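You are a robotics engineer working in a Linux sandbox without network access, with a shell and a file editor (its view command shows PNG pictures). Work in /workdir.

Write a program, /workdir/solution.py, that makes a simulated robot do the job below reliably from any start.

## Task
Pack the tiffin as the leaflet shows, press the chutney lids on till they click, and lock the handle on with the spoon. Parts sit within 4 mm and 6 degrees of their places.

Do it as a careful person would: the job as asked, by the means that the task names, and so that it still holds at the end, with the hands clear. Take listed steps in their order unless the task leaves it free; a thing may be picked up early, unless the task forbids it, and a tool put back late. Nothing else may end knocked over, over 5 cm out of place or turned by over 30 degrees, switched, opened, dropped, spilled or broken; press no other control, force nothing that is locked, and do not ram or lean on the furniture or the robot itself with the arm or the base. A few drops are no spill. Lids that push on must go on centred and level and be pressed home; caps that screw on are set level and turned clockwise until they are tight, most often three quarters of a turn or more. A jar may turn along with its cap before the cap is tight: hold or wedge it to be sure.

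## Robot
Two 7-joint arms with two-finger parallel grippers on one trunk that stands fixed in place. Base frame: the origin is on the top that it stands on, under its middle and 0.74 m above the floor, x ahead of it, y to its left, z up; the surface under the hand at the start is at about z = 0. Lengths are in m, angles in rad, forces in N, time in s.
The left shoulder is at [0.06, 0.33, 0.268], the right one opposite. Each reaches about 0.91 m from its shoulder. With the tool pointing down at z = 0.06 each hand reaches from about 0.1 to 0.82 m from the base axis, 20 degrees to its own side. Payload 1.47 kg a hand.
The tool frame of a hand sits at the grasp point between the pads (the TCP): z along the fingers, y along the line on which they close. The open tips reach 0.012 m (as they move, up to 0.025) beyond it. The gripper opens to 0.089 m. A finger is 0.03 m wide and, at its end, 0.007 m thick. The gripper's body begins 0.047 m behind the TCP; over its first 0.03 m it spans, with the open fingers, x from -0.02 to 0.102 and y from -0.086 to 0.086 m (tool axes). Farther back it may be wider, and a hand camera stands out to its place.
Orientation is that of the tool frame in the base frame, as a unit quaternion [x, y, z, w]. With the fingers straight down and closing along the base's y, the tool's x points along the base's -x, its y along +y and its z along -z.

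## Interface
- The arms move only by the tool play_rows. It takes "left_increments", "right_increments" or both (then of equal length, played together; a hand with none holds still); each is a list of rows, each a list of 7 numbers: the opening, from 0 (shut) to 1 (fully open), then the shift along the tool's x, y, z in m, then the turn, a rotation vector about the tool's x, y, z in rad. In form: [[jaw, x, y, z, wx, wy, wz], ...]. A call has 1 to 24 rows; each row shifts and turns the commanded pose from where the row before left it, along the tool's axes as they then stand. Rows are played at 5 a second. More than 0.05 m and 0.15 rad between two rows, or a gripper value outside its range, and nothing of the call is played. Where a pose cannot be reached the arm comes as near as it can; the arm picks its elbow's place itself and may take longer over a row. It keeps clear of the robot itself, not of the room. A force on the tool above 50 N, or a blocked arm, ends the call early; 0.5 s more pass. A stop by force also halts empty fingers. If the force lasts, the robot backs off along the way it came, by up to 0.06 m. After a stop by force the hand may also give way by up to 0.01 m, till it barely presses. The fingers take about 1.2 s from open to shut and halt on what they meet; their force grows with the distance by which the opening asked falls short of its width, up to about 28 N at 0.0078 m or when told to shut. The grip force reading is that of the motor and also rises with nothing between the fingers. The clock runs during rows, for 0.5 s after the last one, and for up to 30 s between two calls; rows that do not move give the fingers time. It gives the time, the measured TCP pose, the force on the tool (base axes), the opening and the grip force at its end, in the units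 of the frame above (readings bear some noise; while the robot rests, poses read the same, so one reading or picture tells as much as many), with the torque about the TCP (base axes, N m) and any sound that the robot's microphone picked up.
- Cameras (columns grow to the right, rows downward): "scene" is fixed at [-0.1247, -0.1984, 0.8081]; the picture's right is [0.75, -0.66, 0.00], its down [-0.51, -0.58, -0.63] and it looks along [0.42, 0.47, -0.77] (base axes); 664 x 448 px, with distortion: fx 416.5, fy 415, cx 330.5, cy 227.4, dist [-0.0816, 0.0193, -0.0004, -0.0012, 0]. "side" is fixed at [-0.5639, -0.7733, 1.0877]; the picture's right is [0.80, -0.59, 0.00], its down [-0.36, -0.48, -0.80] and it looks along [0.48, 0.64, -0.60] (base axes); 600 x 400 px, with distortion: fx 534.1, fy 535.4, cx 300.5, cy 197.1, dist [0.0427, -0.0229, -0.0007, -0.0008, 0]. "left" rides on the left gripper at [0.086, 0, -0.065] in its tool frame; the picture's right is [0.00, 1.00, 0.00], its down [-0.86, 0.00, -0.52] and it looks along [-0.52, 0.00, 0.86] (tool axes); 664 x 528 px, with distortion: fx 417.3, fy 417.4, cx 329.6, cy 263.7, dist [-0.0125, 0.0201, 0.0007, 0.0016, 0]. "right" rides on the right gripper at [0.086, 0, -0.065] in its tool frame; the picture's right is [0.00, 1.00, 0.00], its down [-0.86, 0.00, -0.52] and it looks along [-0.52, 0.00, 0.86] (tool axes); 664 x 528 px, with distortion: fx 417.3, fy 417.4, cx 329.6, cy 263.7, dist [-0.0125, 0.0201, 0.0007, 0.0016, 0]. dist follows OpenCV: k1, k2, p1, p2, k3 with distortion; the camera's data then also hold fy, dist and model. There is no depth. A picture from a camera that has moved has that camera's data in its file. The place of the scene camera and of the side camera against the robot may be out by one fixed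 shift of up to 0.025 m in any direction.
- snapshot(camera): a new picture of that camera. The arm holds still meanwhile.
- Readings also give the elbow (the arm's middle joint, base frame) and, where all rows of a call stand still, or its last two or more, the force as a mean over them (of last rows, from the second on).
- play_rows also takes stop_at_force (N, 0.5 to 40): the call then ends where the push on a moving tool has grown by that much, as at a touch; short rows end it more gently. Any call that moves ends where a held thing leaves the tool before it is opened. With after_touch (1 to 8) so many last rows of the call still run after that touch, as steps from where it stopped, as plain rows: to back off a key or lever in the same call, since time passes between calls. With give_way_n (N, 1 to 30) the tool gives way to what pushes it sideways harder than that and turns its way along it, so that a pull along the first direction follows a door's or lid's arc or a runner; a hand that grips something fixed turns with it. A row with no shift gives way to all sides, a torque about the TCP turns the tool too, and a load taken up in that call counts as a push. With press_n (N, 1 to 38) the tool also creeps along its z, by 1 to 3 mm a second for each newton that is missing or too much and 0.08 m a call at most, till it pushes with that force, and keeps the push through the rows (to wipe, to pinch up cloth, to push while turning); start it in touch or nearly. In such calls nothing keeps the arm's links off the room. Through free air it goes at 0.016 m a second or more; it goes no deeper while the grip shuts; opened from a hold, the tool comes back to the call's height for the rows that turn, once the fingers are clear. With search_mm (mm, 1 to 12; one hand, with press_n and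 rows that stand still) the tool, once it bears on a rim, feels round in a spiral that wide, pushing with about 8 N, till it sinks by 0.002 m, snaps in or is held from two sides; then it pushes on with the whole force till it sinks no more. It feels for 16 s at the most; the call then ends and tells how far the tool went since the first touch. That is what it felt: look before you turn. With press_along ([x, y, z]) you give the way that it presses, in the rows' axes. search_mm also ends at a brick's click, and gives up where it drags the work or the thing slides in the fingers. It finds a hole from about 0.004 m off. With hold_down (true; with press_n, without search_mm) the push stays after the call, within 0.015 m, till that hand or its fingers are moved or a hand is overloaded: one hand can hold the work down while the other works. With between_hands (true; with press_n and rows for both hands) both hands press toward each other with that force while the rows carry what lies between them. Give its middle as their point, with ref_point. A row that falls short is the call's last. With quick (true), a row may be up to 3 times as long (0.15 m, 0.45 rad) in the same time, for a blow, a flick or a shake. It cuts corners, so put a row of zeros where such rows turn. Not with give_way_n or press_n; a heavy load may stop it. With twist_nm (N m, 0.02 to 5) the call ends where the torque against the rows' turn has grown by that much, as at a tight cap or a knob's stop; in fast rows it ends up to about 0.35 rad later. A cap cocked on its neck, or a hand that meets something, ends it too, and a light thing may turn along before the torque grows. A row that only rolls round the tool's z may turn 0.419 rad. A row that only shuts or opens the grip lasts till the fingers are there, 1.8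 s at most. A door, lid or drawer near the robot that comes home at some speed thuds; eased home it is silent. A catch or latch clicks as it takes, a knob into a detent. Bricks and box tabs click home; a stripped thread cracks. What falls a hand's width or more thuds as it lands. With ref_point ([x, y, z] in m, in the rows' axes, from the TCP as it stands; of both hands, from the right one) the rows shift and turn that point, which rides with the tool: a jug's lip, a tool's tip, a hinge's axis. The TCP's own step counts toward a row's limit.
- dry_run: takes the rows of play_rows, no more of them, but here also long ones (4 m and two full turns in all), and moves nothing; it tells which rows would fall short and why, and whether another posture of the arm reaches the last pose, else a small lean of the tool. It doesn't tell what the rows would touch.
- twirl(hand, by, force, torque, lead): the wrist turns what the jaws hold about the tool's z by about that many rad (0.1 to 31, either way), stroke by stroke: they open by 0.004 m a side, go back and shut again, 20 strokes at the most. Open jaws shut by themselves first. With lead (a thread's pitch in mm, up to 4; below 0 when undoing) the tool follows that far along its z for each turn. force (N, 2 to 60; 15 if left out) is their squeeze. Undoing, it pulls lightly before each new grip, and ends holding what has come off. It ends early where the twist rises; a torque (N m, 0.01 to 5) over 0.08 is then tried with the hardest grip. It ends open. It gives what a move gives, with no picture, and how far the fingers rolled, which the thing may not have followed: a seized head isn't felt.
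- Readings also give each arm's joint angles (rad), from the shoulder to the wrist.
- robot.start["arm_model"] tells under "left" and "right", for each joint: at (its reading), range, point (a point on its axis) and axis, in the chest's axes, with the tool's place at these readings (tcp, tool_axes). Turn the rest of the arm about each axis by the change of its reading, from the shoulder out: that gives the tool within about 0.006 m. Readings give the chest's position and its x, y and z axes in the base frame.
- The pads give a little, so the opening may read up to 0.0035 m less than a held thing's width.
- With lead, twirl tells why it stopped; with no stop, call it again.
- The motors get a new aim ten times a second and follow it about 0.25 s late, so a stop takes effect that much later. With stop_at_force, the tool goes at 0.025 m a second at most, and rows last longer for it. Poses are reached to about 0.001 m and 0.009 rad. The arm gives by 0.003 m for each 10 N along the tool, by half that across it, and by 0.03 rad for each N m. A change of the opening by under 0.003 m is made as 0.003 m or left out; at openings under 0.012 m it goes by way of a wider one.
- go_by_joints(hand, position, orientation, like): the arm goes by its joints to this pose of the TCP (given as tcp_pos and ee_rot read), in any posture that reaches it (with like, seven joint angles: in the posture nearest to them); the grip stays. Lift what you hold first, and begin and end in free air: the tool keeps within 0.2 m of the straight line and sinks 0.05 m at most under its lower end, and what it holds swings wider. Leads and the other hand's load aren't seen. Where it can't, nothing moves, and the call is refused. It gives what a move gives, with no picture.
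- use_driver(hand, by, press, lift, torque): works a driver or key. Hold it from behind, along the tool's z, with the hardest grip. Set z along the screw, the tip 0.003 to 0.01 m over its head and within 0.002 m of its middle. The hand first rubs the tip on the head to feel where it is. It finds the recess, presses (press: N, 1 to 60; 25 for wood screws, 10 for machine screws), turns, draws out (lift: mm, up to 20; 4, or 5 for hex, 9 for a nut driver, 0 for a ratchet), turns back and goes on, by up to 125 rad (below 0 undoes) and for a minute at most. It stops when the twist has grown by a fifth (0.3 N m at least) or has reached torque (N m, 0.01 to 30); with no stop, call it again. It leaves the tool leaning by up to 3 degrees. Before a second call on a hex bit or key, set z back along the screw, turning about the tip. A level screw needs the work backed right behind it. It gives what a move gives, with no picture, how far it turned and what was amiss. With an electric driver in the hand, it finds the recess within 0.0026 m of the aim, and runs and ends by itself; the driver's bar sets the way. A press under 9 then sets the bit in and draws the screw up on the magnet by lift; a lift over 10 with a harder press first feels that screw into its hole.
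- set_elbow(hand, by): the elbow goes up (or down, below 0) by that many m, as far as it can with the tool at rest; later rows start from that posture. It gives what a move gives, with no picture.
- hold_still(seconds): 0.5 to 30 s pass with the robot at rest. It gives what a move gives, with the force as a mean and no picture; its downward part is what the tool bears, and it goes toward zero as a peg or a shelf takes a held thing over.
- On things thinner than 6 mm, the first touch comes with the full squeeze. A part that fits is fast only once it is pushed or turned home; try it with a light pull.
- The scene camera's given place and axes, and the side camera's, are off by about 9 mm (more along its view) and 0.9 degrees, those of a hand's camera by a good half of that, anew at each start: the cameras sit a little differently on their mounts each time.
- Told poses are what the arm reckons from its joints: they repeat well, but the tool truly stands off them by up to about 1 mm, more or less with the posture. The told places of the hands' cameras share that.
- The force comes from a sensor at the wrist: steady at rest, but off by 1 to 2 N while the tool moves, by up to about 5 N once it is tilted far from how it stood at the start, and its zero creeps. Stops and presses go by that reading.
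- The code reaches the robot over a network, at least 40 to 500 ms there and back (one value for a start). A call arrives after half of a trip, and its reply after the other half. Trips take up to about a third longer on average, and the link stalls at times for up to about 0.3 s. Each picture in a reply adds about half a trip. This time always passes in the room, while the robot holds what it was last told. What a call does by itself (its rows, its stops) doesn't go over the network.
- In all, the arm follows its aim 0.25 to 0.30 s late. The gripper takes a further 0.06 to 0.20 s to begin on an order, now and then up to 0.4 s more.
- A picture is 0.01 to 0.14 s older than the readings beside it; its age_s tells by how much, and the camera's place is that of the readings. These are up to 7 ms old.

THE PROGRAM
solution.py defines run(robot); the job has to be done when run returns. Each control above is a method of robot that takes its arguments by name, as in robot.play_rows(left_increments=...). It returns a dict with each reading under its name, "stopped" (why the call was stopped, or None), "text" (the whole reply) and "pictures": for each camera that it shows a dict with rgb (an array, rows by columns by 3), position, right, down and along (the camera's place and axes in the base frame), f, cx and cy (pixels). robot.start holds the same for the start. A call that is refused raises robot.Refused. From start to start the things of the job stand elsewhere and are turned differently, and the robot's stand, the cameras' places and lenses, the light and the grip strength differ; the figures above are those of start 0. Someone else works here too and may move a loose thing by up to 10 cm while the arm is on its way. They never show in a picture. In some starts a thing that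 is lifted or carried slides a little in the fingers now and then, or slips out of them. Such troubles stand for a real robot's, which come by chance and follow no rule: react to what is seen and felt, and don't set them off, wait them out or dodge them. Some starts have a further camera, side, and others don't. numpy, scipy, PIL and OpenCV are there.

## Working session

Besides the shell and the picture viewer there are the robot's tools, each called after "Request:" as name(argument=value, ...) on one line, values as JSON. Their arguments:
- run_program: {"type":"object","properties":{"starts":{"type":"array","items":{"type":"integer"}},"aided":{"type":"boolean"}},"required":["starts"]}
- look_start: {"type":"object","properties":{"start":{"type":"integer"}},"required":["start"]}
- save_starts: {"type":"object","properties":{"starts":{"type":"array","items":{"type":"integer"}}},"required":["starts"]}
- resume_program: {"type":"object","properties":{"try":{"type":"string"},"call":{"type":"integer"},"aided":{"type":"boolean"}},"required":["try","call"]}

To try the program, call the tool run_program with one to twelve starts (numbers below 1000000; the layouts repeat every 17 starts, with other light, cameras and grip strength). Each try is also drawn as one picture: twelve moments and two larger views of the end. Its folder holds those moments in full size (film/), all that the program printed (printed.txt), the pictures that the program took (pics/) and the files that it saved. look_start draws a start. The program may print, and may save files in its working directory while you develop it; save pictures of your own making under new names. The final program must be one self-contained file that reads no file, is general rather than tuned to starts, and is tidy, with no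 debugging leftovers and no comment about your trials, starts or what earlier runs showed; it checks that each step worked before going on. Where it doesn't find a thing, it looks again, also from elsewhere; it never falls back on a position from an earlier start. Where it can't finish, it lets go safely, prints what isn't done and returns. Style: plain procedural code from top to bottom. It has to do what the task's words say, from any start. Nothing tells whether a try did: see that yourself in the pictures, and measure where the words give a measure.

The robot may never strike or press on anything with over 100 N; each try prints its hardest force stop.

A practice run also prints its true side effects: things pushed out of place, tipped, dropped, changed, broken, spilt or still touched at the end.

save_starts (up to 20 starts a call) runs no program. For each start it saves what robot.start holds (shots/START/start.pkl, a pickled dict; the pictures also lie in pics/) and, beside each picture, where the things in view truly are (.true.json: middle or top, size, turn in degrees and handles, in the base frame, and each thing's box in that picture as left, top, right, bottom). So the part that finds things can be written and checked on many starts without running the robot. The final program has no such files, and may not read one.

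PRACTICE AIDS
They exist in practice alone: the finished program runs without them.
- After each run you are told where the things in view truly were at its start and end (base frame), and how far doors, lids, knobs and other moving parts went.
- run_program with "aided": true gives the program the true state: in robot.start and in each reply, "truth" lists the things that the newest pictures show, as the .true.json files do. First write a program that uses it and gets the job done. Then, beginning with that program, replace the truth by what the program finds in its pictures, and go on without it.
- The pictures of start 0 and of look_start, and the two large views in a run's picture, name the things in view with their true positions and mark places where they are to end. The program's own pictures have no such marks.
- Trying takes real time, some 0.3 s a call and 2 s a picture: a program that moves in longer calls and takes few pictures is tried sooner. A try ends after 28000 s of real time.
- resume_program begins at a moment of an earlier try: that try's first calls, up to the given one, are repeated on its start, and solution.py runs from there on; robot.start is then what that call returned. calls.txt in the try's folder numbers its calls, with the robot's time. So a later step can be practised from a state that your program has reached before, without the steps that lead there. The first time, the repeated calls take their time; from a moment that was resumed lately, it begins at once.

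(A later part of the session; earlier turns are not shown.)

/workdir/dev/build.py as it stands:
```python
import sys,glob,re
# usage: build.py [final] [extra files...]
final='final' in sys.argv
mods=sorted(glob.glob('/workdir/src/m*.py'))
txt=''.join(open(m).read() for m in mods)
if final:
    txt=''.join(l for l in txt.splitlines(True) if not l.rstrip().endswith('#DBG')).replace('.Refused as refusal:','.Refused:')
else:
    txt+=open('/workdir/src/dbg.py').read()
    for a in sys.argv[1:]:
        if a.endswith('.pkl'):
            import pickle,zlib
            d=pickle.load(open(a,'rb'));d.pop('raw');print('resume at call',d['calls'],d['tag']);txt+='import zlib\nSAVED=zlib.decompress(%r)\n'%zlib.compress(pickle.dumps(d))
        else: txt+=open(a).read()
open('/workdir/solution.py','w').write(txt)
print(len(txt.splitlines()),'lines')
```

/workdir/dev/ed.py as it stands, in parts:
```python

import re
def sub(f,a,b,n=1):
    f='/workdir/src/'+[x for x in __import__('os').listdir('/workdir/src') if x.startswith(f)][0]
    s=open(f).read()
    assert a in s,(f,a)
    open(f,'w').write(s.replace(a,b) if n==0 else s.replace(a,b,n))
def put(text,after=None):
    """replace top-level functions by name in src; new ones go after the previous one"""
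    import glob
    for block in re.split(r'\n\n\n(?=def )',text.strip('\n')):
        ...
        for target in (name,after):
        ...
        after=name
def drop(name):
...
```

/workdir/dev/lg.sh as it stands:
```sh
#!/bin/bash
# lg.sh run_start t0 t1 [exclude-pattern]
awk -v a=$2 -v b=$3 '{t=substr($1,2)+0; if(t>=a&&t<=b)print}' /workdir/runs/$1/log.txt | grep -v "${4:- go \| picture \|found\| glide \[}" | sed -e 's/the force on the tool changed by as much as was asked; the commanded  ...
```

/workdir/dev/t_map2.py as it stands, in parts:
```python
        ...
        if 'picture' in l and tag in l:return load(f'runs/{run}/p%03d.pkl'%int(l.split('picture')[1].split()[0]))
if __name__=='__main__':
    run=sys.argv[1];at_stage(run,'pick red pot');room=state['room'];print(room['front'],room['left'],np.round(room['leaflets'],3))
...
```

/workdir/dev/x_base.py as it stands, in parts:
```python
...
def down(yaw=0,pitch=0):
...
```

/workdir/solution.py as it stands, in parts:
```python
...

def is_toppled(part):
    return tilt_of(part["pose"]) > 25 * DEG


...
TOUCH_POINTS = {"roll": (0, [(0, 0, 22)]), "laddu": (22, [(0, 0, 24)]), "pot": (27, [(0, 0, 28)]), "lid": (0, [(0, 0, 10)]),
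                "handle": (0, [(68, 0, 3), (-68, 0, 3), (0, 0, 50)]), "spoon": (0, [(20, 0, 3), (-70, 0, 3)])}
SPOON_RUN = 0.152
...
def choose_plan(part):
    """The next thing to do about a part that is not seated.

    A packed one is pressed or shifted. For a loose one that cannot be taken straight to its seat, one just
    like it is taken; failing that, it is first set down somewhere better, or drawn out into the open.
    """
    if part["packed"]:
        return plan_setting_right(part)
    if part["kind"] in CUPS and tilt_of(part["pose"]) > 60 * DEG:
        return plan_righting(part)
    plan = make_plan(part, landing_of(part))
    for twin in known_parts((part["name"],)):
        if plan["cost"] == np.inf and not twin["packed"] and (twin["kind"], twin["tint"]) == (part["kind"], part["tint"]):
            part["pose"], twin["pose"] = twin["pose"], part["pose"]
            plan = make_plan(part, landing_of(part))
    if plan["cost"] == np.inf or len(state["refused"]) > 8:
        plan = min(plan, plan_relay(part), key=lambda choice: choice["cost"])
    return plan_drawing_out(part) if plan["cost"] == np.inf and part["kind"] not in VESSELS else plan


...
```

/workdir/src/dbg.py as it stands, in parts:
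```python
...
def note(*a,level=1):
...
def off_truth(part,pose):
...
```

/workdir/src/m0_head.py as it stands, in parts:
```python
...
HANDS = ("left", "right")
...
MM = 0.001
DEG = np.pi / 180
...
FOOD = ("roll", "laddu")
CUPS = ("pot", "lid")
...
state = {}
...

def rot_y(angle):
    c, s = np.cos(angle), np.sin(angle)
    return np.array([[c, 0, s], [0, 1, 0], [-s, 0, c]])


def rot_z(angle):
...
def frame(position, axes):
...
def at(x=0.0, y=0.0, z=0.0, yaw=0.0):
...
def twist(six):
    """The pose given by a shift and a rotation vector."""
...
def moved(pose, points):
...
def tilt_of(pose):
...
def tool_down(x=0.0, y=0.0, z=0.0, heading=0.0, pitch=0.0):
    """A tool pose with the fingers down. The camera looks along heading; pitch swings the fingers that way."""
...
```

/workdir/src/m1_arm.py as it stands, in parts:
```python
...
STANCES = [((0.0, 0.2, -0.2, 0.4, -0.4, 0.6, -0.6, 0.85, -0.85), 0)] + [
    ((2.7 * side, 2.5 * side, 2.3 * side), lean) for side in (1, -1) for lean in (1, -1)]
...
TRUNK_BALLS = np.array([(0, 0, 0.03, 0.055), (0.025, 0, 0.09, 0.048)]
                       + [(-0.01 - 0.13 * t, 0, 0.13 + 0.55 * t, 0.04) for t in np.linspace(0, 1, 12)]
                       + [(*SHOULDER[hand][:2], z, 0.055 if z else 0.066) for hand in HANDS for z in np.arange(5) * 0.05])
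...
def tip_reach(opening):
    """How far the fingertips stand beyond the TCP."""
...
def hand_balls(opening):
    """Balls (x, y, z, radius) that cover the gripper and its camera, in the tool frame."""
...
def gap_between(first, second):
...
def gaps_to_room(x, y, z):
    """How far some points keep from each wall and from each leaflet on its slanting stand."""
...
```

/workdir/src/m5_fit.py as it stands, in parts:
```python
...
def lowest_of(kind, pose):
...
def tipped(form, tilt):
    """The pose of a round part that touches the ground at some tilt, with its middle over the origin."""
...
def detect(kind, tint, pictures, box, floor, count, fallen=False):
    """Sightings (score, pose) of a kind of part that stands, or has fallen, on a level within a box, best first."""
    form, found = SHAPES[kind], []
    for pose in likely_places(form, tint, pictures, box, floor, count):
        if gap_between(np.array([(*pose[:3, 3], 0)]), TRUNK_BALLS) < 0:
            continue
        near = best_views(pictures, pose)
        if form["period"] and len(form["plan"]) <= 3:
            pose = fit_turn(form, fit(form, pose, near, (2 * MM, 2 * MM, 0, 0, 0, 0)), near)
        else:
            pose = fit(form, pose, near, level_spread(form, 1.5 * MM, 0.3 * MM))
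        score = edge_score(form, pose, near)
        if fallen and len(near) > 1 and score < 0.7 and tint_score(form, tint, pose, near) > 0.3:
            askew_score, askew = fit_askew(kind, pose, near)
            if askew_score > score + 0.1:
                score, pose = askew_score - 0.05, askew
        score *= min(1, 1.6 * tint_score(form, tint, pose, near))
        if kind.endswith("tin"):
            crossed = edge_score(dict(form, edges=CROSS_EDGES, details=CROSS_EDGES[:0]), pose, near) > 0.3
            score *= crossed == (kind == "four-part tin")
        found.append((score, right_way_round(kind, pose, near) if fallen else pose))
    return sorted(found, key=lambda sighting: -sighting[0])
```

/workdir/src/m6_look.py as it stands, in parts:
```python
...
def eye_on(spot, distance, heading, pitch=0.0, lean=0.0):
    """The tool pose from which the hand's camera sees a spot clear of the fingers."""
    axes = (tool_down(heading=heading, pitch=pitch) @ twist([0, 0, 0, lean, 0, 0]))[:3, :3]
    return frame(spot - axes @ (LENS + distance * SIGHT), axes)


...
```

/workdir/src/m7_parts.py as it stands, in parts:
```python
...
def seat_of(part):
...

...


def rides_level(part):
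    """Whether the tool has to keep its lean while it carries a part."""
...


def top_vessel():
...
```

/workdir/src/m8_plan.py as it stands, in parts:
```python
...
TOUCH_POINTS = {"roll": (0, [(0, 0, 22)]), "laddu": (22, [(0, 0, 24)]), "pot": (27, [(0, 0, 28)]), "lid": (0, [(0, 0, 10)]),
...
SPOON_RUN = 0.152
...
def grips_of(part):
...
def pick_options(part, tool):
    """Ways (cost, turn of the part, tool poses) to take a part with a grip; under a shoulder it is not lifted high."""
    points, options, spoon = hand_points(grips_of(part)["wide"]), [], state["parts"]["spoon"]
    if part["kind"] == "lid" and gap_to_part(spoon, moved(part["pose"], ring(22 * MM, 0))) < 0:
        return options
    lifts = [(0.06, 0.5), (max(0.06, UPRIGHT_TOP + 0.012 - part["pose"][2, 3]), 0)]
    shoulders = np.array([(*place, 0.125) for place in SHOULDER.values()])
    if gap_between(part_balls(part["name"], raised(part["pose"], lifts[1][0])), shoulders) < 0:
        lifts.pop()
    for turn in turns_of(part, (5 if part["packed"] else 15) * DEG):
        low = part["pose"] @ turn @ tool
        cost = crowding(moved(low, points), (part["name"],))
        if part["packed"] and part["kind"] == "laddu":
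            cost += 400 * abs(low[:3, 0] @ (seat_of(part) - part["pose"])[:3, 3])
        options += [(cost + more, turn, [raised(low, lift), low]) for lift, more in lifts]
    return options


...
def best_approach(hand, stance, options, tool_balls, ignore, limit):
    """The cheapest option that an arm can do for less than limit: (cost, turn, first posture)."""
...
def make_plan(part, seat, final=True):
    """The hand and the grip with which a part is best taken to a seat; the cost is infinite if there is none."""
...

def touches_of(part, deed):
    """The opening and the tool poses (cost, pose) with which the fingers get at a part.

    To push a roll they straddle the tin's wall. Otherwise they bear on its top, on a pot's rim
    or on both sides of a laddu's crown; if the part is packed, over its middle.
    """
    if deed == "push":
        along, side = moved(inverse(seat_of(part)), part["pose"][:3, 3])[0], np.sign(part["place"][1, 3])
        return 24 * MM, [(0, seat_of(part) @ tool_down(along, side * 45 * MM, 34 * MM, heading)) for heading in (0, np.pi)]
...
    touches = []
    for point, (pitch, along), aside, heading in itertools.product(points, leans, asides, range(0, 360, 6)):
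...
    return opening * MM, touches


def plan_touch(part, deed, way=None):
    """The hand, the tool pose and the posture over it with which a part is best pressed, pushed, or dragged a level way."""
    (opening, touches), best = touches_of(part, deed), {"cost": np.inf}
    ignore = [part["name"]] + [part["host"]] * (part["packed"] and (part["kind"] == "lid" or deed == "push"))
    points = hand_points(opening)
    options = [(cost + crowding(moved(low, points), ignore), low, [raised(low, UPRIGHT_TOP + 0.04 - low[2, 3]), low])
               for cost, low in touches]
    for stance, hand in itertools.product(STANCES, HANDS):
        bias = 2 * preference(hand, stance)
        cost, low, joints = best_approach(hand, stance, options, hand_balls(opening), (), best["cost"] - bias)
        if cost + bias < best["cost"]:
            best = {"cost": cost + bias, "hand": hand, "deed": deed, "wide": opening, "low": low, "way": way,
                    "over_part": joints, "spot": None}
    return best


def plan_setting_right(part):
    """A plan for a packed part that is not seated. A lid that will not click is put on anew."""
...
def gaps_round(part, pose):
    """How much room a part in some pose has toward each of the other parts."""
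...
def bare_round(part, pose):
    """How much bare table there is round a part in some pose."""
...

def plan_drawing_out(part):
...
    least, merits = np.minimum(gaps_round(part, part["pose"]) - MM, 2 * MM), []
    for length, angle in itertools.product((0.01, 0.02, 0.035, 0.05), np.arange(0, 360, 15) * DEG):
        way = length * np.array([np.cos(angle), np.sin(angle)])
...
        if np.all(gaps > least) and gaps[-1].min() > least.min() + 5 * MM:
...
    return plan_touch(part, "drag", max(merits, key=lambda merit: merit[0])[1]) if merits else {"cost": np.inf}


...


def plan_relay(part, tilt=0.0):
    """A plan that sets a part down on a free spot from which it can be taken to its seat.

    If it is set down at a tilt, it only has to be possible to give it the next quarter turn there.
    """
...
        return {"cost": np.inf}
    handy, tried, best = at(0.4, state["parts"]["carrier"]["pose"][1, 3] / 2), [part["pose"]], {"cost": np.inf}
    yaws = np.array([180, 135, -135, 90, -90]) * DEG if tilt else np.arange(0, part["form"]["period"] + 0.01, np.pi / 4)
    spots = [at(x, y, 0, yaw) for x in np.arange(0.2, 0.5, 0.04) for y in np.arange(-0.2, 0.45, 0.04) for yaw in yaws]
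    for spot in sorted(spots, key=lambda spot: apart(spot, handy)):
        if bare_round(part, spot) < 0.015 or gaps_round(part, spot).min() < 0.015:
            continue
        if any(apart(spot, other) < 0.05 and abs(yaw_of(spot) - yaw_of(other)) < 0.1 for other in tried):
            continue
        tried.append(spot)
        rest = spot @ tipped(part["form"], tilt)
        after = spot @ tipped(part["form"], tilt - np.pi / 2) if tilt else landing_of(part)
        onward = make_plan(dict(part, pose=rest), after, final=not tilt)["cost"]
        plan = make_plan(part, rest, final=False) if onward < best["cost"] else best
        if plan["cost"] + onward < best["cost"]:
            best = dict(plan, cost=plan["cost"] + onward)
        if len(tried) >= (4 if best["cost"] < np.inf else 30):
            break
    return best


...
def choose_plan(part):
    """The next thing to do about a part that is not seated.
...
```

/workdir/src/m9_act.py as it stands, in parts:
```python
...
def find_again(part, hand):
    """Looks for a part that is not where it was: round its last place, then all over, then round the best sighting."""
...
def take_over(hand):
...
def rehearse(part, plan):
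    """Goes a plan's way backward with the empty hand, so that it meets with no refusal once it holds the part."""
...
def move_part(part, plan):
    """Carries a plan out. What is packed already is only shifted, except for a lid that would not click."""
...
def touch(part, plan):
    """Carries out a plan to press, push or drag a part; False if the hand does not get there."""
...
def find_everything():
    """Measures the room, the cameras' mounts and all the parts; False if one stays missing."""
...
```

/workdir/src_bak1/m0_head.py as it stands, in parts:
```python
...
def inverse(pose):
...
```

```bash
cd /workdir; python3 - <<'E'
exec(open('dev/ed.py').read())
sub('m8','''                "handle": (0, [(68, 0, 3), (-68, 0, 3), (0, 0, 50)]), "spoon": (0, [(20, 0, 3), (-70, 0, 3)])}''',
'''                "handle": (0, [(68, 0, 3), (-68, 0, 3), (0, 0, 50)]), "spoon": (0, [(20, 0, 3), (-70, 0, 3)]),
                "lying pot": (0, [(0, 0, 39)]), "lying lid": (0, [(0, 0, 45)]), "upturned lid": (0, [(0, 0, 6)])}''')
put('''
def touches_of(part, deed):
    """The opening and the tool poses (cost, pose) with which the fingers get at a part.

    To push a roll they straddle the tin's wall. Otherwise they bear on its top, on a pot's rim
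    or on both sides of a laddu's crown; if the part is packed, over its middle.
    """
    if deed == "push":
        along, side = moved(inverse(seat_of(part)), part["pose"][:3, 3])[0], np.sign(part["place"][1, 3])
        return 24 * MM, [(0, seat_of(part) @ tool_down(along, side * 45 * MM, 34 * MM, heading)) for heading in (0, np.pi)]
    kind, pose = part["kind"], part["pose"]
    if is_overturned(part):
        kind = ("lying " if tilt_of(pose) < 135 * DEG else "upturned ") + kind
        pose = at(*moved(pose, (0, 0, part["form"]["top"] / 2))[:2], lowest_of(part["kind"], pose))
    opening, points = TOUCH_POINTS.get(kind, TOUCH_POINTS[part["kind"]])
    leans = [(0, 0), (12, -15)] + [(28, -15), (-35, 15)] * (not part["packed"]) + [(0, 9), (0, -9)] * (opening > 0)
    asides = (0, 10, -10, 20, -20) if kind == "lid" and not part["packed"] else [0]
    touches = []
    for point, (pitch, along), aside, heading in itertools.product(points, leans, asides, range(0, 360, 6)):
        tips = pose @ tool_down(*np.multiply(point, MM), heading * DEG, pitch * DEG) @ at(along * MM, aside * MM)
        touches.append((0.1 * (abs(pitch or along) + abs(aside)), tips @ at(z=-tip_reach(opening * MM))))
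    return opening * MM, touches


def plan_drawing_out(part):
    """A plan that draws a part out from between or under others, or away from a wall, to where the fingers get round it."""
    least, merits = np.minimum(gaps_round(part, part["pose"]) - MM, 2 * MM), []
    for length, angle in itertools.product((0.01, 0.02, 0.035, 0.05), np.arange(0, 360, 15) * DEG):
        way = length * np.array([np.cos(angle), np.sin(angle)])
        poses = [at(*way * share) @ part["pose"] for share in (0.1, 0.3, 0.6, 1)]
        gaps = [gaps_round(part, pose) for pose in poses]
        if np.all(gaps > least) and gaps[-1].min() > least.min() + 5 * MM:
            bare = 0 if part["kind"] in FOOD else min(bare_round(part, poses[-1]), 0.01)
            aloof = np.minimum(gaps_to_room(*poses[-1][:3, 3]), 0.08).sum()
            merits.append((min(gaps[-1].min(), 0.02) + 0.5 * bare + 0.25 * aloof - 0.1 * length, way))
    return plan_touch(part, "drag", max(merits, key=lambda merit: merit[0])[1]) if merits else {"cost": np.inf}


def plan_righting(part):
    """A plan that stands an overturned pot or lid up, or else lays or draws it so that this can be done in the next steps."""
    for tilt in (0, np.pi / 2, np.pi):
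        if -60 * DEG < tilt_of(part["pose"]) - tilt < 120 * DEG:
            plan = plan_relay(part, tilt)
            if plan["cost"] < np.inf:
                return plan
    return plan_drawing_out(part)
''')
put('''
def can_be_taken(part):
    """Whether either hand can get any grip on a loose part where it lies."""
    style = grips_of(part)
    picks = [option for tool in style["tools"] + style["spare"] for option in pick_options(part, tool)]
    return any(best_approach(hand, stance, picks, hand_balls(style["wide"]), (), 99)[0] < np.inf
               for stance, hand in itertools.product(STANCES, HANDS))
''',after='plan_drawing_out')
sub('m8','''    """
    handy, tried, best =''','''    """
    if not can_be_taken(part):
        return {"cost": np.inf}
    handy, tried, best =''')
sub('m8','''    if part["kind"] in CUPS and tilt_of(part["pose"]) > 60 * DEG:''','''    if is_overturned(part):''')
put('''
def is_overturned(part):
    return part["kind"] in CUPS and tilt_of(part["pose"]) > 60 * DEG


def rides_level(part):
    """Whether the tool has to keep its lean while it carries a part."""
    return part["kind"] != "spoon" and tilt_of(part["pose"]) < 25 * DEG
''',after='is_toppled')
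drop('is_toppled')
E
grep -n is_toppled src/*.py
(timeout 560 python3 dev/t_map2.py 056_start59 > /tmp/a.txt 2>&1 &) ; timeout 560 python3 dev/t_map2.py 056_start61; sleep 3; cat /tmp/a.txt
```

```text
0.6880000000000001 0.8640000000000015 [[ 0.496 -0.904 -0.196]
 [ 0.496  0.156  0.58 ]]
wall [0.66 0.01] pot0:relay(10s) pot90:NONE(1s) pot90:relay(32s) pot90:relay(31s) pot180:relay(13s) lid0:relay(11s) lid180:relay(12s) ddu0:relay(9s)
corner [0.66 0.12] pot0:NONE(3s) pot90:NONE(1s) pot90:NONE(1s) pot90:NONE(1s) pot180:NONE(3s) lid0:drag[-25. -43.](6s) lid180:NONE(3s) ddu0:NONE(3s)
edge [0.57 0.13] pot0:relay(14s) pot90:drag[-25. -43.](2s) pot90:relay(37s) pot90:drag[-13. -48.](2s) pot180:relay(14s) lid0:ok(2s) lid180:relay(13s) ddu0:relay(11s)
edge0 [0.53 0.15] pot0:relay(17s) pot90:NONE(3s) pot90:NONE(3s) pot90:NONE(3s) pot180:NONE(7s) lid0:drag[ -0. -50.](12s) lid180:NONE(6s) ddu0:NONE(7s)
foot [0.48 0.36] pot0:ok(1s) pot90:drag[-10.  17.](1s) pot90:relay(28s) pot90:drag[-10.  -3.](2s) pot180:relay(39s) lid0:ok(2s) lid180:relay(37s) ddu0:ok(1s)
lwall [0.4  0.84] pot0:relay(10s) pot90:NONE(1s) pot90:NONE(1s) pot90:NONE(1s) pot180:relay(13s) lid0:relay(12s) lid180:relay(13s) ddu0:relay(9s)
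pole [0.1 0. ] pot0:ok(1s) pot90:drag[-25. -25.](2s) pot90:drag[-18. -30.](2s) pot90:relay(8s) pot180:relay(13s) lid0:ok(2s) lid180:relay(13s) ddu0:relay(16s)
0.732 0.5960000000000013 [[ 0.544 -0.904 -0.46 ]
 [ 0.544 -0.104  0.34 ]]
wall [ 0.71 -0.25] pot0:relay(10s) pot90:NONE(1s) pot90:relay(43s) pot90:relay(42s) pot180:relay(15s) lid0:relay(10s) lid180:relay(8s) ddu0:relay(8s)
corner [ 0.71 -0.14] pot0:NONE(3s) pot90:NONE(1s) pot90:NONE(1s) pot90:NONE(1s) pot180:NONE(2s) lid0:drag[-35. -35.](5s) lid180:NONE(2s) ddu0:NONE(3s)
edge [ 0.61 -0.13] occupied
edge0 [ 0.57 -0.11] pot0:relay(16s) pot90:NONE(3s) pot90:NONE(3s) occupied
foot [0.53 0.1 ] occupied
lwall [0.4  0.57] pot0:relay(11s) pot90:relay(6s) pot90:NONE(2s) pot90:NONE(2s) pot180:relay(22s) lid0:relay(14s) lid180:relay(13s) ddu0:relay(10s)
pole [0.1 0. ] pot0:ok(2s) pot90:relay(45s) pot90:relay(6s) pot90:relay(45s) pot180:relay(15s) lid0:ok(2s) lid180:relay(8s) ddu0:relay(14s)
rfoot [ 0.15 -0.33] pot0:relay(8s) pot90:drag[10.  0.](1s) pot90:relay(42s) pot90:drag[10.  0.](1s) pot180:relay(15s) lid0:ok(1s) lid180:relay(8s) ddu0:relay(6s)
```

```bash
cd /workdir; python3 - <<'E'
exec(open('dev/ed.py').read())
sub('m8','''                "lying pot": (0, [(0, 0, 39)]), "lying lid": (0, [(0, 0, 45)]), "upturned lid": (0, [(0, 0, 6)])}''',
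'''                "lying pot": (0, [(0, 0, 39)]), "upturned pot": (0, [(0, 0, 28)]),
                "lying lid": (0, [(0, 0, 45)]), "upturned lid": (0, [(0, 0, 5)])}''')
put('''
def touches_of(part, deed):
    """The opening and the tool poses (cost, pose) with which the fingers get at a part.

    To push a roll they straddle the tin's wall. Otherwise they bear on its top, on a pot's rim or on both sides
    of a laddu's crown; if the part is packed, over its middle. Fingers that lean do so with their low edge.
    """
    if deed == "push":
        along, side = moved(inverse(seat_of(part)), part["pose"][:3, 3])[0], np.sign(part["place"][1, 3])
        return 24 * MM, [(0, seat_of(part) @ tool_down(along, side * 45 * MM, 34 * MM, heading)) for heading in (0, np.pi)]
    kind, pose = part["kind"], part["pose"]
    if is_overturned(part):
        kind = ("lying " if tilt_of(pose) < 135 * DEG else "upturned ") + kind
        pose = at(*moved(pose, (0, 0, part["form"]["top"] / 2))[:2], lowest_of(part["kind"], pose))
    opening, points = TOUCH_POINTS[kind]
    manners = [(0, 0, 0), (12, 0, -15)] + [(0, 0, 9), (0, 0, -9)] * (opening > 0)
    if not part["packed"]:
        manners += [(28, 0, -15)] + [(0, 40, 0), (0, -40, 0)] * (opening == 0 and kind not in FOOD)
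    asides = (0, 10, -10, 20, -20) if kind == "lid" and not part["packed"] else [0]
    touches = []
    for point, (pitch, lean, along), aside, heading in itertools.product(points, manners, asides, range(0, 360, 6)):
        contact = pose @ tool_down(*np.multiply(point, MM), heading * DEG, pitch * DEG, lean * DEG)
        tool = contact @ at(along * MM, (aside - 7 * np.sign(lean)) * MM, -tip_reach(opening * MM))
        touches.append((0.1 * (abs(pitch or lean or along) + abs(aside)), tool))
    return opening * MM, touches


def tool_down(x=0.0, y=0.0, z=0.0, heading=0.0, pitch=0.0, lean=0.0):
    """A tool pose with the fingers down. The camera looks along heading; pitch swings the fingers that way, lean across."""
    return frame((x, y, z), rot_z(heading) @ rot_y(np.pi - pitch) @ rot_x(lean))
''')
sub('m0','def rot_y(angle):','''def rot_x(angle):
    c, s = np.cos(angle), np.sin(angle)
    return np.array([[1, 0, 0], [0, c, -s], [0, s, c]])


def rot_y(angle):''')
sub('m6','(tool_down(heading=heading, pitch=pitch) @ twist([0, 0, 0, lean, 0, 0]))[:3, :3]','tool_down(heading=heading, pitch=pitch, lean=lean)[:3, :3]')
E
sed -i "s/^if __name__=='__main__':/if __name__=='__main__':\n    plan_relay=lambda part,tilt=0:{'cost':1,'spot':1} if can_be_taken(part) else {'cost':np.inf}/" dev/t_map2.py
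(timeout 560 python3 dev/t_map2.py 056_start59 > /tmp/a.txt 2>&1 &) ; timeout 560 python3 dev/t_map2.py 056_start61; sleep 3; cat /tmp/a.txt
```

```text
0.6880000000000001 0.8640000000000015 [[ 0.496 -0.904 -0.196]
 [ 0.496  0.156  0.58 ]]
wall [0.66 0.01] pot0:relay(1s) pot90:drag[-30.  17.](1s) pot90:relay(0s) pot90:relay(0s) pot180:relay(0s) lid0:relay(2s) lid180:relay(0s) ddu0:relay(1s)
corner [0.66 0.12] pot0:NONE(3s) pot90:drag[-25. -43.](1s) pot90:drag[-35. -35.](1s) pot90:drag[-25. -43.](1s) pot180:drag[-25. -43.](3s) lid0:drag[-25. -43.](6s) lid180:drag[-25. -43.](2s) ddu0:NONE(3s)
edge [0.57 0.13] pot0:relay(2s) pot90:drag[-25. -43.](2s) pot90:relay(0s) pot90:drag[-13. -48.](2s) pot180:relay(1s) lid0:ok(2s) lid180:relay(1s) ddu0:relay(2s)
edge0 [0.53 0.15] pot0:relay(3s) pot90:NONE(4s) pot90:NONE(4s) pot90:NONE(4s) pot180:NONE(7s) lid0:drag[ -0. -50.](13s) lid180:NONE(6s) ddu0:NONE(6s)
foot [0.48 0.36] pot0:ok(1s) pot90:drag[-10.  17.](1s) pot90:relay(0s) pot90:drag[-10.  -3.](1s) pot180:relay(1s) lid0:ok(2s) lid180:relay(1s) ddu0:ok(1s)
lwall [0.4  0.84] pot0:relay(1s) pot90:drag[-25. -43.](1s) pot90:drag[-35. -35.](1s) pot90:drag[-25. -43.](1s) pot180:relay(0s) lid0:relay(2s) lid180:relay(0s) ddu0:relay(2s)
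pole [0.1 0. ] pot0:ok(1s) pot90:drag[-25. -25.](2s) pot90:drag[-18. -30.](2s) pot90:relay(0s) pot180:relay(0s) lid0:ok(2s) lid180:relay(0s) ddu0:relay(3s)
rfoot [ 0.15 -0.33] pot0:relay(1s) pot90:drag[-10.   0.](1s) pot90:drag[-10.  17.](1s) pot90:relay(0s) pot180:relay(0s) lid0:ok(1s) lid180:relay(0s) ddu0:relay(1s)
0.732 0.5960000000000013 [[ 0.544 -0.904 -0.46 ]
 [ 0.544 -0.104  0.34 ]]
wall [ 0.71 -0.25] pot0:relay(2s) pot90:drag[-50.   0.](1s) pot90:relay(0s) pot90:relay(0s) pot180:relay(0s) lid0:relay(2s) lid180:relay(0s) ddu0:relay(2s)
corner [ 0.71 -0.14] pot0:NONE(3s) pot90:drag[-35. -35.](1s) pot90:drag[-35. -35.](1s) pot90:drag[-35. -35.](1s) pot180:drag[-35. -35.](2s) lid0:drag[-35. -35.](5s) lid180:drag[-35. -35.](2s) ddu0:NONE(2s)
edge [ 0.61 -0.13] occupied
edge0 [ 0.57 -0.11] pot0:relay(3s) pot90:NONE(3s) pot90:NONE(3s) occupied
foot [0.53 0.1 ] occupied
lwall [0.4  0.57] pot0:relay(2s) pot90:relay(0s) pot90:drag[ 35. -35.](2s) pot90:drag[ 25. -43.](2s) pot180:relay(1s) lid0:relay(3s) lid180:relay(1s) ddu0:relay(2s)
pole [0.1 0. ] pot0:ok(2s) pot90:relay(0s) pot90:relay(0s) pot90:relay(0s) pot180:relay(1s) lid0:ok(2s) lid180:relay(1s) ddu0:relay(4s)
rfoot [ 0.15 -0.33] pot0:relay(1s) pot90:drag[10.  0.](2s) pot90:relay(0s) pot90:drag[10.  0.](2s) pot180:relay(0s) lid0:ok(1s) lid180:relay(0s) ddu0:relay(1s)
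```

```bash
cd /workdir; python3 - <<'E'
exec(open('dev/ed.py').read())
sub('m8','''            aloof = np.minimum(gaps_to_room(*poses[-1][:3, 3]), 0.08).sum()
''','''            aloof = np.minimum([*gaps_to_room(*poses[-1][:3, 3]), gap_to_trunk(poses[-1])], 0.08).sum()
''')
put('''
def gap_to_trunk(pose):
    return gap_between(np.array([(*pose[:3, 3], 0)]), TRUNK_BALLS)
''',after='gap_between')
sub('m5','gap_between(np.array([(*pose[:3, 3], 0)]), TRUNK_BALLS) < 0','gap_to_trunk(pose) < 0')
E
cat > dev/x_corner.py <<'E'

def say(what,part):note(what,part['name'],(part['pose'][:3,3]*1000).round(),round(tilt_of(part['pose'])/DEG),'true',off_truth(part,part['pose']),level=-1)
def do(part,plan,what):
    if plan['cost']==np.inf:note('no plan',what,level=-1);return False
    take_over(plan['hand'])
    if 'low' in plan:note('way',(plan['way']*1000).round(),'lean',round(tilt_of(plan['low'])/DEG),touch(part,plan),level=-1)
    elif rehearse(part,plan):move_part(part,plan)
    else:note('rehearsal failed',level=-1)
    ok=find_again(part,plan['hand']);say(what+('' if ok else ' NOT FOUND'),part);return ok
def lay(part,xy,tilt):
    for yaw in range(0,360,45):
        plan=make_plan(part,at(*xy,0,yaw*DEG)@tipped(part['form'],tilt),final=False)
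        if plan['cost']<np.inf:break
    return plan
def pack_all(waiting):
    find_everything();room=state['room'];foot,low,high=room['leaflets'][-1]
    for name in ('red lid','green pot'):
        part=state['parts'][name];state['refused']=[]
        if name=='red lid':
            if not(do(part,plan_relay(part,np.pi/2),'on edge') and do(part,lay(part,(room['front']-.045,low-.09),np.pi),'laid')):continue
            do(part,plan_touch(part,'drag',np.array([room['front']-.026,low-.04])-part['pose'][:2,3]),'cornered')
        else:
            if not do(part,lay(part,(room['front']-.04,low-.1),np.pi/2),'laid'):continue
            do(part,plan_drawing_out(part),'drawn')
        for _ in range(7):
            if not is_overturned(part) or not do(part,choose_plan(part),'step'):break
def summary():pass
E
python3 dev/build.py dev/x_corner.py
```

```text
2271 lines
```

Request:
run_program(starts=[87,61], aided=true)

```text
start 87: the program ran to its end; ended at 390 s after 157 calls; force stops 0; side effects: none; picture: runs/065_start87/film.png
truly, at the start (base frame, m): tiffin carrier middle [0.257, 0.213, 0.09], turned 25.0 degrees; two-part tiffin tin middle [0.208, 0.401, 0.025], turned 80.0 degrees; two-part tiffin tin middle [0.222, 0.595, 0.025], turned 169.0 degrees; four-part tiffin tin middle [0.463, 0.556, 0.025], turned 17.0 degrees; shallow tiffin cover middle [0.449, 0.304, 0.009], turned -70.0 degrees; carrying handle middle [0.464, 0.159, 0.025], turned 0.0 degrees; locking spoon middle [0.446, -0.107, 0.019], turned -83.0 degrees; cheela roll middle [0.284, 0.056, 0.015], turned -2.0 degrees; cheela roll middle [0.284, -0.004, 0.015], turned 3.0 degrees; laddu middle [0.253, -0.063, 0.019], turned 90.0 degrees; laddu middle [0.253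, -0.125, 0.019], turned 160.0 degrees; laddu middle [0.315, -0.063, 0.019], turned -130.0 degrees; laddu middle [0.315, -0.125, 0.019], turned -60.0 degrees; mint chutney pot middle [0.076, 0.159, 0.014], turned -172.0 degrees; tomato chutney pot middle [0.585, -0.073, 0.014], turned 130.0 degrees; chutney pot lid middle [0.618, -0.163, 0.005], turned 76.0 degrees
truly, at the end (base frame, m): tiffin carrier middle [0.257, 0.213, 0.09], turned 25.0 degrees; two-part tiffin tin middle [0.208, 0.401, 0.025], turned 80.0 degrees; two-part tiffin tin middle [0.222, 0.595, 0.025], turned 169.0 degrees; four-part tiffin tin middle [0.463, 0.556, 0.025], turned 17.0 degrees; shallow tiffin cover middle [0.449, 0.304, 0.009], turned -70.0 degrees; carrying handle middle [0.464, 0.159, 0.025], turned 0.0 degrees; locking spoon middle [0.446, -0.107, 0.019], turned -83.0 degrees; cheela roll middle [0.284, 0.056, 0.015], turned -2.0 degrees; cheela roll middle [0.284, -0.004, 0.015], turned 3.0 degrees; laddu middle [0.253, -0.063, 0.019], turned 90.0 degrees; laddu middle [0.253, -0.125, 0.019], turned 160.0 degrees; laddu middle [0.315, -0.063, 0.019], turned -130.0 degrees; laddu middle [0.315, -0.125, 0.019], turned -60.0 degrees; mint chutney pot middle [0.125, 0.159, 0.014], turned -172.0 degrees; tomato chutney pot middle [0.585, -0.073, 0.014], turned 130.0 degrees; chutney pot lid middle [0.618, -0.163, 0.005], turned 76.0 degrees
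[234] rehearsal failed
[260] on edge red lid [440.  44.  -1.] 0 true None
[260] no plan laid
[260] rehearsal failed
[300] laid green pot [ 77. 160.  -1.] 0 true [-0.5  0.8  1.4] y0.0 t0/0
[360] way [50.  0.] lean 180 True
[380] drawn green pot [126. 159.  -0.] 0 true [-0.1 -1.   0.2] y0.0 t0/0
Not in place: lower tin, first roll, second roll, middle tin, red pot, green pot, red lid, green lid, upper tin, first laddu, second laddu, third laddu, fourth laddu, cover, handle, spoon

start 61: the program ran to its end; ended at 366 s after 153 calls; force stops 0; side effects: none; picture: runs/065_start61/film.png
truly, at the start (base frame, m): tiffin carrier middle [0.239, 0.354, 0.09], turned -9.0 degrees; two-part tiffin tin middle [0.107, 0.521, 0.025], turned -92.0 degrees; two-part tiffin tin middle [0.121, 0.729, 0.025], turned 76.0 degrees; four-part tiffin tin middle [0.417, 0.699, 0.025], turned -58.0 degrees; shallow tiffin cover middle [0.402, 0.445, 0.009], turned -83.0 degrees; carrying handle middle [0.409, 0.304, 0.025], turned -3.0 degrees; locking spoon middle [0.45, 0.135, 0.019], turned -88.0 degrees; cheela roll middle [0.238, 0.209, 0.015], turned -1.0 degrees; cheela roll middle [0.239, 0.149, 0.015], turned 4.0 degrees; laddu middle [0.208, 0.09, 0.019], turned 91.0 degrees; laddu middle [0.209, 0.028, 0.019], turned 161.0 degrees; laddu middle [0.27, 0.091, 0.019], turned -129.0 degrees; laddu middle [0.271, 0.029, 0.019], turned -59.0 degrees; mint chutney pot middle [0.381, 0.157, 0.014], turned 164.0 degrees; tomato chutney pot middle [0.116, 0.022, 0.014], turned -2.0 degrees; chutney pot lid middle [0.375, 0.057, 0.005], turned -158.0 degrees
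truly, at the end (base frame, m): tiffin carrier middle [0.239, 0.354, 0.09], turned -9.0 degrees; two-part tiffin tin middle [0.107, 0.521, 0.025], turned -92.0 degrees; two-part tiffin tin middle [0.121, 0.729, 0.025], turned 76.0 degrees; four-part tiffin tin middle [0.417, 0.699, 0.025], turned -58.0 degrees; shallow tiffin cover middle [0.402, 0.445, 0.009], turned -83.0 degrees; carrying handle middle [0.409, 0.304, 0.025], turned -3.0 degrees; locking spoon middle [0.45, 0.135, 0.019], turned -88.0 degrees; cheela roll middle [0.238, 0.209, 0.015], turned -1.0 degrees; cheela roll middle [0.239, 0.149, 0.015], turned 4.0 degrees; laddu middle [0.208, 0.09, 0.019], turned 91.0 degrees; laddu middle [0.209, 0.028, 0.019], turned 161.0 degrees; laddu middle [0.27, 0.091, 0.019], turned -129.0 degrees; laddu middle [0.271, 0.029, 0.019], turned -59.0 degrees; mint chutney pot middle [0.41, 0.211, 0.014], turned 163.0 degrees; tomato chutney pot middle [0.116, 0.022, 0.014], turned -2.0 degrees; chutney pot lid middle [0.375, 0.057, 0.005], turned -158.0 degrees
[236] rehearsal failed
[266] on edge red lid [571.  20.   0.] 0 true None
[266] no plan laid
[280] rehearsal failed
[300] laid green pot [381. 156.   0.] 0 true [-0.3 -0.8 -0.2] y0.0 t0/0
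[339] way [-43. -25.] lean 180 True
[358] drawn green pot [410. 210.   0.] 0 true [-0.9  0.7 -0.2] y0.0 t0/0
Not in place: lower tin, first roll, second roll, middle tin, red pot, green pot, red lid, green lid, upper tin, first laddu, second laddu, third laddu, fourth laddu, cover, handle, spoon
```

```bash
cd /workdir; dev/lg.sh 065_start61 225 345 "found" | grep -v " picture \| route " | tail -42
```

```text
[230.6] go right [ 0.62 -0.27 0.18 2.01 0. 1.14 1.45] 0.015 None
[233.0] go right [-0.64 0.07 0.44 1.63 0. 1.32 0.73] 0.019 None
[236.3] go right [-1.9 0.4 0.7 1.25 0. 1.5 0. ] 0.052 None
[236.3] ! rehearsal failed
[242.7] go left [-0.06 -0.08 -0. 1.93 -0. 1.29 1.22] 0.086 None
[244.7] go left [0.49 0.45 0. 1.08 0. 1.6 1.7 ] 0.009 None
[246.1] go left [ 0.49 0.41 -0. 1.37 0. 1.36 1.7 ] 0.007 None
[250.1] go left [ 0.37 -0.01 -0. 1.7 -0. 1.45 0.8 ] 0.024 None
[252.7] go left [ 0.58 0.54 -0. 1.16 0. 1.43 -0.66] 0.017 None
[256.7] go left [ 0.6 0.4 0. 1.38 -0. 1.36 -1.77] 0.004 None
[264.7] go left [ 0.53 0.3 -0. 1.52 0. 1.32 2.87] 0.054 None
[266.0] ! search red lid 0 0.86 [0.5708 0.0201 0.0004] 0 None
[266.0] ! on edge red lid [571. 20. 0.] 0 true None
[266.0] ! no plan laid
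[280.1] go right [-1.9 0.4 0.7 1.25 0. 1.5 0. ] 0.009 None
[280.1] ! rehearsal failed
[284.7] go left [ 0.46 -0.49 0. 2.37 0. 1.26 2.81] 0.003 None
[289.3] go left [ 0.41 -0.34 -0. 2.25 -0. 1.23 1.18] 0.011 None
[293.7] go left [ 0.52 -0.27 0. 2.19 -0. 1.23 -0.28] 0.003 None
[298.2] go left [ 0.58 -0.41 0. 2.31 0. 1.25 -1.79] 0.011 None
[299.5] ! search green pot 0 0.83 [0.381 0.1562 0.0002] 0 [-0.3 -0.8 -0.2] y0.0 t0/0
[299.5] ! laid green pot [381. 156. 0.] 0 true [-0.3 -0.8 -0.2] y0.0 t0/0
[308.0] go left [ 0.5 -0.34 -0. 2.41 0. 1.07 -2.91] 0.015 None
[319.6] SHOVED mint chutney pot [29. 54. 0.] play_rows
[320.9] glide [381. 156.2 69. ] [-0.3 0.2 0.6 -1.5 4.2 0.7] [ 0.2 0.3 -0.1] 0.0272
[324.9] glide [380.7 156.1 57.6] [-0.6 0.6 -0.1 -1.5 4.2 0.7] [0.2 0.4 0.1] 0.0272
[330.2] glide [380.7 156.1 48.6] [-0. 0.8 -0.4 -1.5 4.2 0.7] [0. 0.3 0. ] 0.0272
[338.7] glide [380.7 156.1 219. ] [ 0.2 0.4 0.4 -1.5 4.2 0.7] [-0.1 0.3 -0.1] 0.0272
[338.7] ! way [-43. -25.] lean 180 True
[339.9] go left [ 0.52 -0.49 -0. 2.37 -0. 1.27 -2.88] 0.006 None
```

```bash
cd /workdir; echo "def rides_level(part):return False" >> dev/x_corner.py; python3 dev/build.py dev/x_corner.py
```

```text
2272 lines
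```

Request:
run_program(starts=[87,61], aided=true)

```text
start 87: the program ran to its end; ended at 2455 s after 1022 calls; force stops 0; side effects: none; picture: runs/066_start87/film.png
truly, at the start (base frame, m): tiffin carrier middle [0.257, 0.213, 0.09], turned 25.0 degrees; two-part tiffin tin middle [0.208, 0.401, 0.025], turned 80.0 degrees; two-part tiffin tin middle [0.222, 0.595, 0.025], turned 169.0 degrees; four-part tiffin tin middle [0.463, 0.556, 0.025], turned 17.0 degrees; shallow tiffin cover middle [0.449, 0.304, 0.009], turned -70.0 degrees; carrying handle middle [0.464, 0.159, 0.025], turned 0.0 degrees; locking spoon middle [0.446, -0.107, 0.019], turned -83.0 degrees; cheela roll middle [0.284, 0.056, 0.015], turned -2.0 degrees; cheela roll middle [0.284, -0.004, 0.015], turned 3.0 degrees; laddu middle [0.253, -0.063, 0.019], turned 90.0 degrees; laddu middle [0.253, -0.125, 0.019], turned 160.0 degrees; laddu middle [0.315, -0.063, 0.019], turned -130.0 degrees; laddu middle [0.315, -0.125, 0.019], turned -60.0 degrees; mint chutney pot middle [0.076, 0.159, 0.014], turned -172.0 degrees; tomato chutney pot middle [0.585, -0.073, 0.014], turned 130.0 degrees; chutney pot lid middle [0.618, -0.163, 0.005], turned 76.0 degrees
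truly, at the end (base frame, m): tiffin carrier middle [0.257, 0.213, 0.09], turned 25.0 degrees; two-part tiffin tin middle [0.208, 0.401, 0.025], turned 80.0 degrees; two-part tiffin tin middle [0.222, 0.595, 0.025], turned 169.0 degrees; four-part tiffin tin middle [0.463, 0.556, 0.025], turned 17.0 degrees; shallow tiffin cover middle [0.449, 0.304, 0.009], turned -70.0 degrees; carrying handle middle [0.464, 0.159, 0.025], turned 0.0 degrees; locking spoon middle [0.446, -0.107, 0.019], turned -83.0 degrees; cheela roll middle [0.284, 0.056, 0.015], turned -2.0 degrees; cheela roll middle [0.284, -0.004, 0.015], turned 3.0 degrees; laddu middle [0.253, -0.063, 0.019], turned 90.0 degrees; laddu middle [0.253, -0.125, 0.019], turned 160.0 degrees; laddu middle [0.315, -0.063, 0.019], turned -130.0 degrees; laddu middle [0.315, -0.125, 0.019], turned -60.0 degrees; mint chutney pot middle [0.36, 0.196, 0.019], turned 177.0 degrees; tomato chutney pot middle [0.585, -0.073, 0.014], turned 130.0 degrees; chutney pot lid middle [0.618, -0.163, 0.005], turned 76.0 degrees
[321] on edge red lid [358. 234.  22.] 89 true None
[435] laid red lid [704. -89.  10.] 180 true None
[497] way [18. 49.] lean 152 True
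[524] cornered red lid [722. -40.  10.] 180 true None
[565] way [-25. -43.] lean 140 True
[583] step red lid [721. -40.  10.] 180 true None
[651] way [-25. -43.] lean 140 True
[674] step red lid [696. -84.  10.] 180 true None
[794] step red lid [697. -84.  10.] 180 true None
[936] step red lid [679. -32.  10.] 180 true None
[1201] step red lid [362. 235.  24.] 88 true None
[1319] step red lid [321. 321.  -1.] 0 true None
[1561] laid green pot [ 721. -101.   18.] 92 true [-1.9  2.2 -0.2] y0.0 t89/92
[1616] way [-35.   0.] lean 152 True
[1643] drawn green pot [ 696. -100.   18.] 89 true [ 0.8 -1.8  0.7] y0.0 t89/89
[1757] step green pot [350. 192.  18.] 90 true [-1.2 -0.4 -1. ] y0.0 t89/90
[1878] step green pot [358. 182.  18.] 89 true [ 0.7  0.4 -1.4] y0.0 t89/89
[1990] step green pot [358. 183.  18.] 89 true [ 1.1 -0.3 -1.2] y0.0 t89/89
[2092] step green pot [349. 190.  18.] 90 true [-1.1 -0.8 -0.5] y0.0 t89/90
[2207] step green pot [368. 208.  18.] 89 true [ 0.9 -0.7  1.5] y0.0 t89/89
[2344] step green pot [347. 188.  18.] 90 true [-1.4 -0.9 -0.6] y0.0 t89/90
[2448] step green pot [359. 183.  18.] 90 true [ 0.6  0.6 -0.7] y0.0 t89/90
Not in place: lower tin, first roll, second roll, middle tin, red pot, green pot, red lid, green lid, upper tin, first laddu, second laddu, third laddu, fourth laddu, cover, handle, spoon

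start 61: the program ran to its end; ended at 968 s after 436 calls; force stops 0; side effects: none; picture: runs/066_start61/film.png
truly, at the start (base frame, m): tiffin carrier middle [0.239, 0.354, 0.09], turned -9.0 degrees; two-part tiffin tin middle [0.107, 0.521, 0.025], turned -92.0 degrees; two-part tiffin tin middle [0.121, 0.729, 0.025], turned 76.0 degrees; four-part tiffin tin middle [0.417, 0.699, 0.025], turned -58.0 degrees; shallow tiffin cover middle [0.402, 0.445, 0.009], turned -83.0 degrees; carrying handle middle [0.409, 0.304, 0.025], turned -3.0 degrees; locking spoon middle [0.45, 0.135, 0.019], turned -88.0 degrees; cheela roll middle [0.238, 0.209, 0.015], turned -1.0 degrees; cheela roll middle [0.239, 0.149, 0.015], turned 4.0 degrees; laddu middle [0.208, 0.09, 0.019], turned 91.0 degrees; laddu middle [0.209, 0.028, 0.019], turned 161.0 degrees; laddu middle [0.27, 0.091, 0.019], turned -129.0 degrees; laddu middle [0.271, 0.029, 0.019], turned -59.0 degrees; mint chutney pot middle [0.381, 0.157, 0.014], turned 164.0 degrees; tomato chutney pot middle [0.116, 0.022, 0.014], turned -2.0 degrees; chutney pot lid middle [0.375, 0.057, 0.005], turned -158.0 degrees
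truly, at the end (base frame, m): tiffin carrier middle [0.239, 0.354, 0.09], turned -9.0 degrees; two-part tiffin tin middle [0.107, 0.521, 0.025], turned -92.0 degrees; two-part tiffin tin middle [0.121, 0.729, 0.025], turned 76.0 degrees; four-part tiffin tin middle [0.417, 0.699, 0.025], turned -58.0 degrees; shallow tiffin cover middle [0.402, 0.445, 0.009], turned -83.0 degrees; carrying handle middle [0.409, 0.304, 0.025], turned -3.0 degrees; locking spoon middle [0.45, 0.135, 0.019], turned -88.0 degrees; cheela roll middle [0.238, 0.209, 0.015], turned -1.0 degrees; cheela roll middle [0.239, 0.149, 0.015], turned 4.0 degrees; laddu middle [0.208, 0.09, 0.019], turned 91.0 degrees; laddu middle [0.209, 0.028, 0.019], turned 161.0 degrees; laddu middle [0.27, 0.091, 0.019], turned -129.0 degrees; laddu middle [0.271, 0.029, 0.019], turned -59.0 degrees; mint chutney pot middle [0.35, 0.21, 0.014], turned 169.0 degrees; tomato chutney pot middle [0.116, 0.022, 0.014], turned -2.0 degrees; chutney pot lid middle [0.375, 0.057, 0.005], turned -158.0 degrees
[327] on edge red lid [367. 242.  23.] 90 true None
[437] laid red lid [644.  62.  10.] 180 true None
[502] way [18. 50.] lean 152 True
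[529] cornered red lid [659. 104.  10.] 180 true None
[579] way [-35. -35.] lean 152 True
[608] step red lid [626.  67.  10.] 180 true None
[722] step red lid [368. 240.  23.] 90 true None
[832] step red lid [400. -42.   1.] 0 true None
[896] laid green pot [341. 209.   0.] 0 true [-0.8  0.6 -0.4] y0.0 t0/0
[943] way [10.  0.] lean 180 True
[962] drawn green pot [350. 209.   0.] 0 true [ 0.6 -0.7 -0.2] y0.0 t0/0
Not in place: lower tin, first roll, second roll, middle tin, red pot, green pot, red lid, green lid, upper tin, first laddu, second laddu, third laddu, fourth laddu, cover, handle, spoon
```

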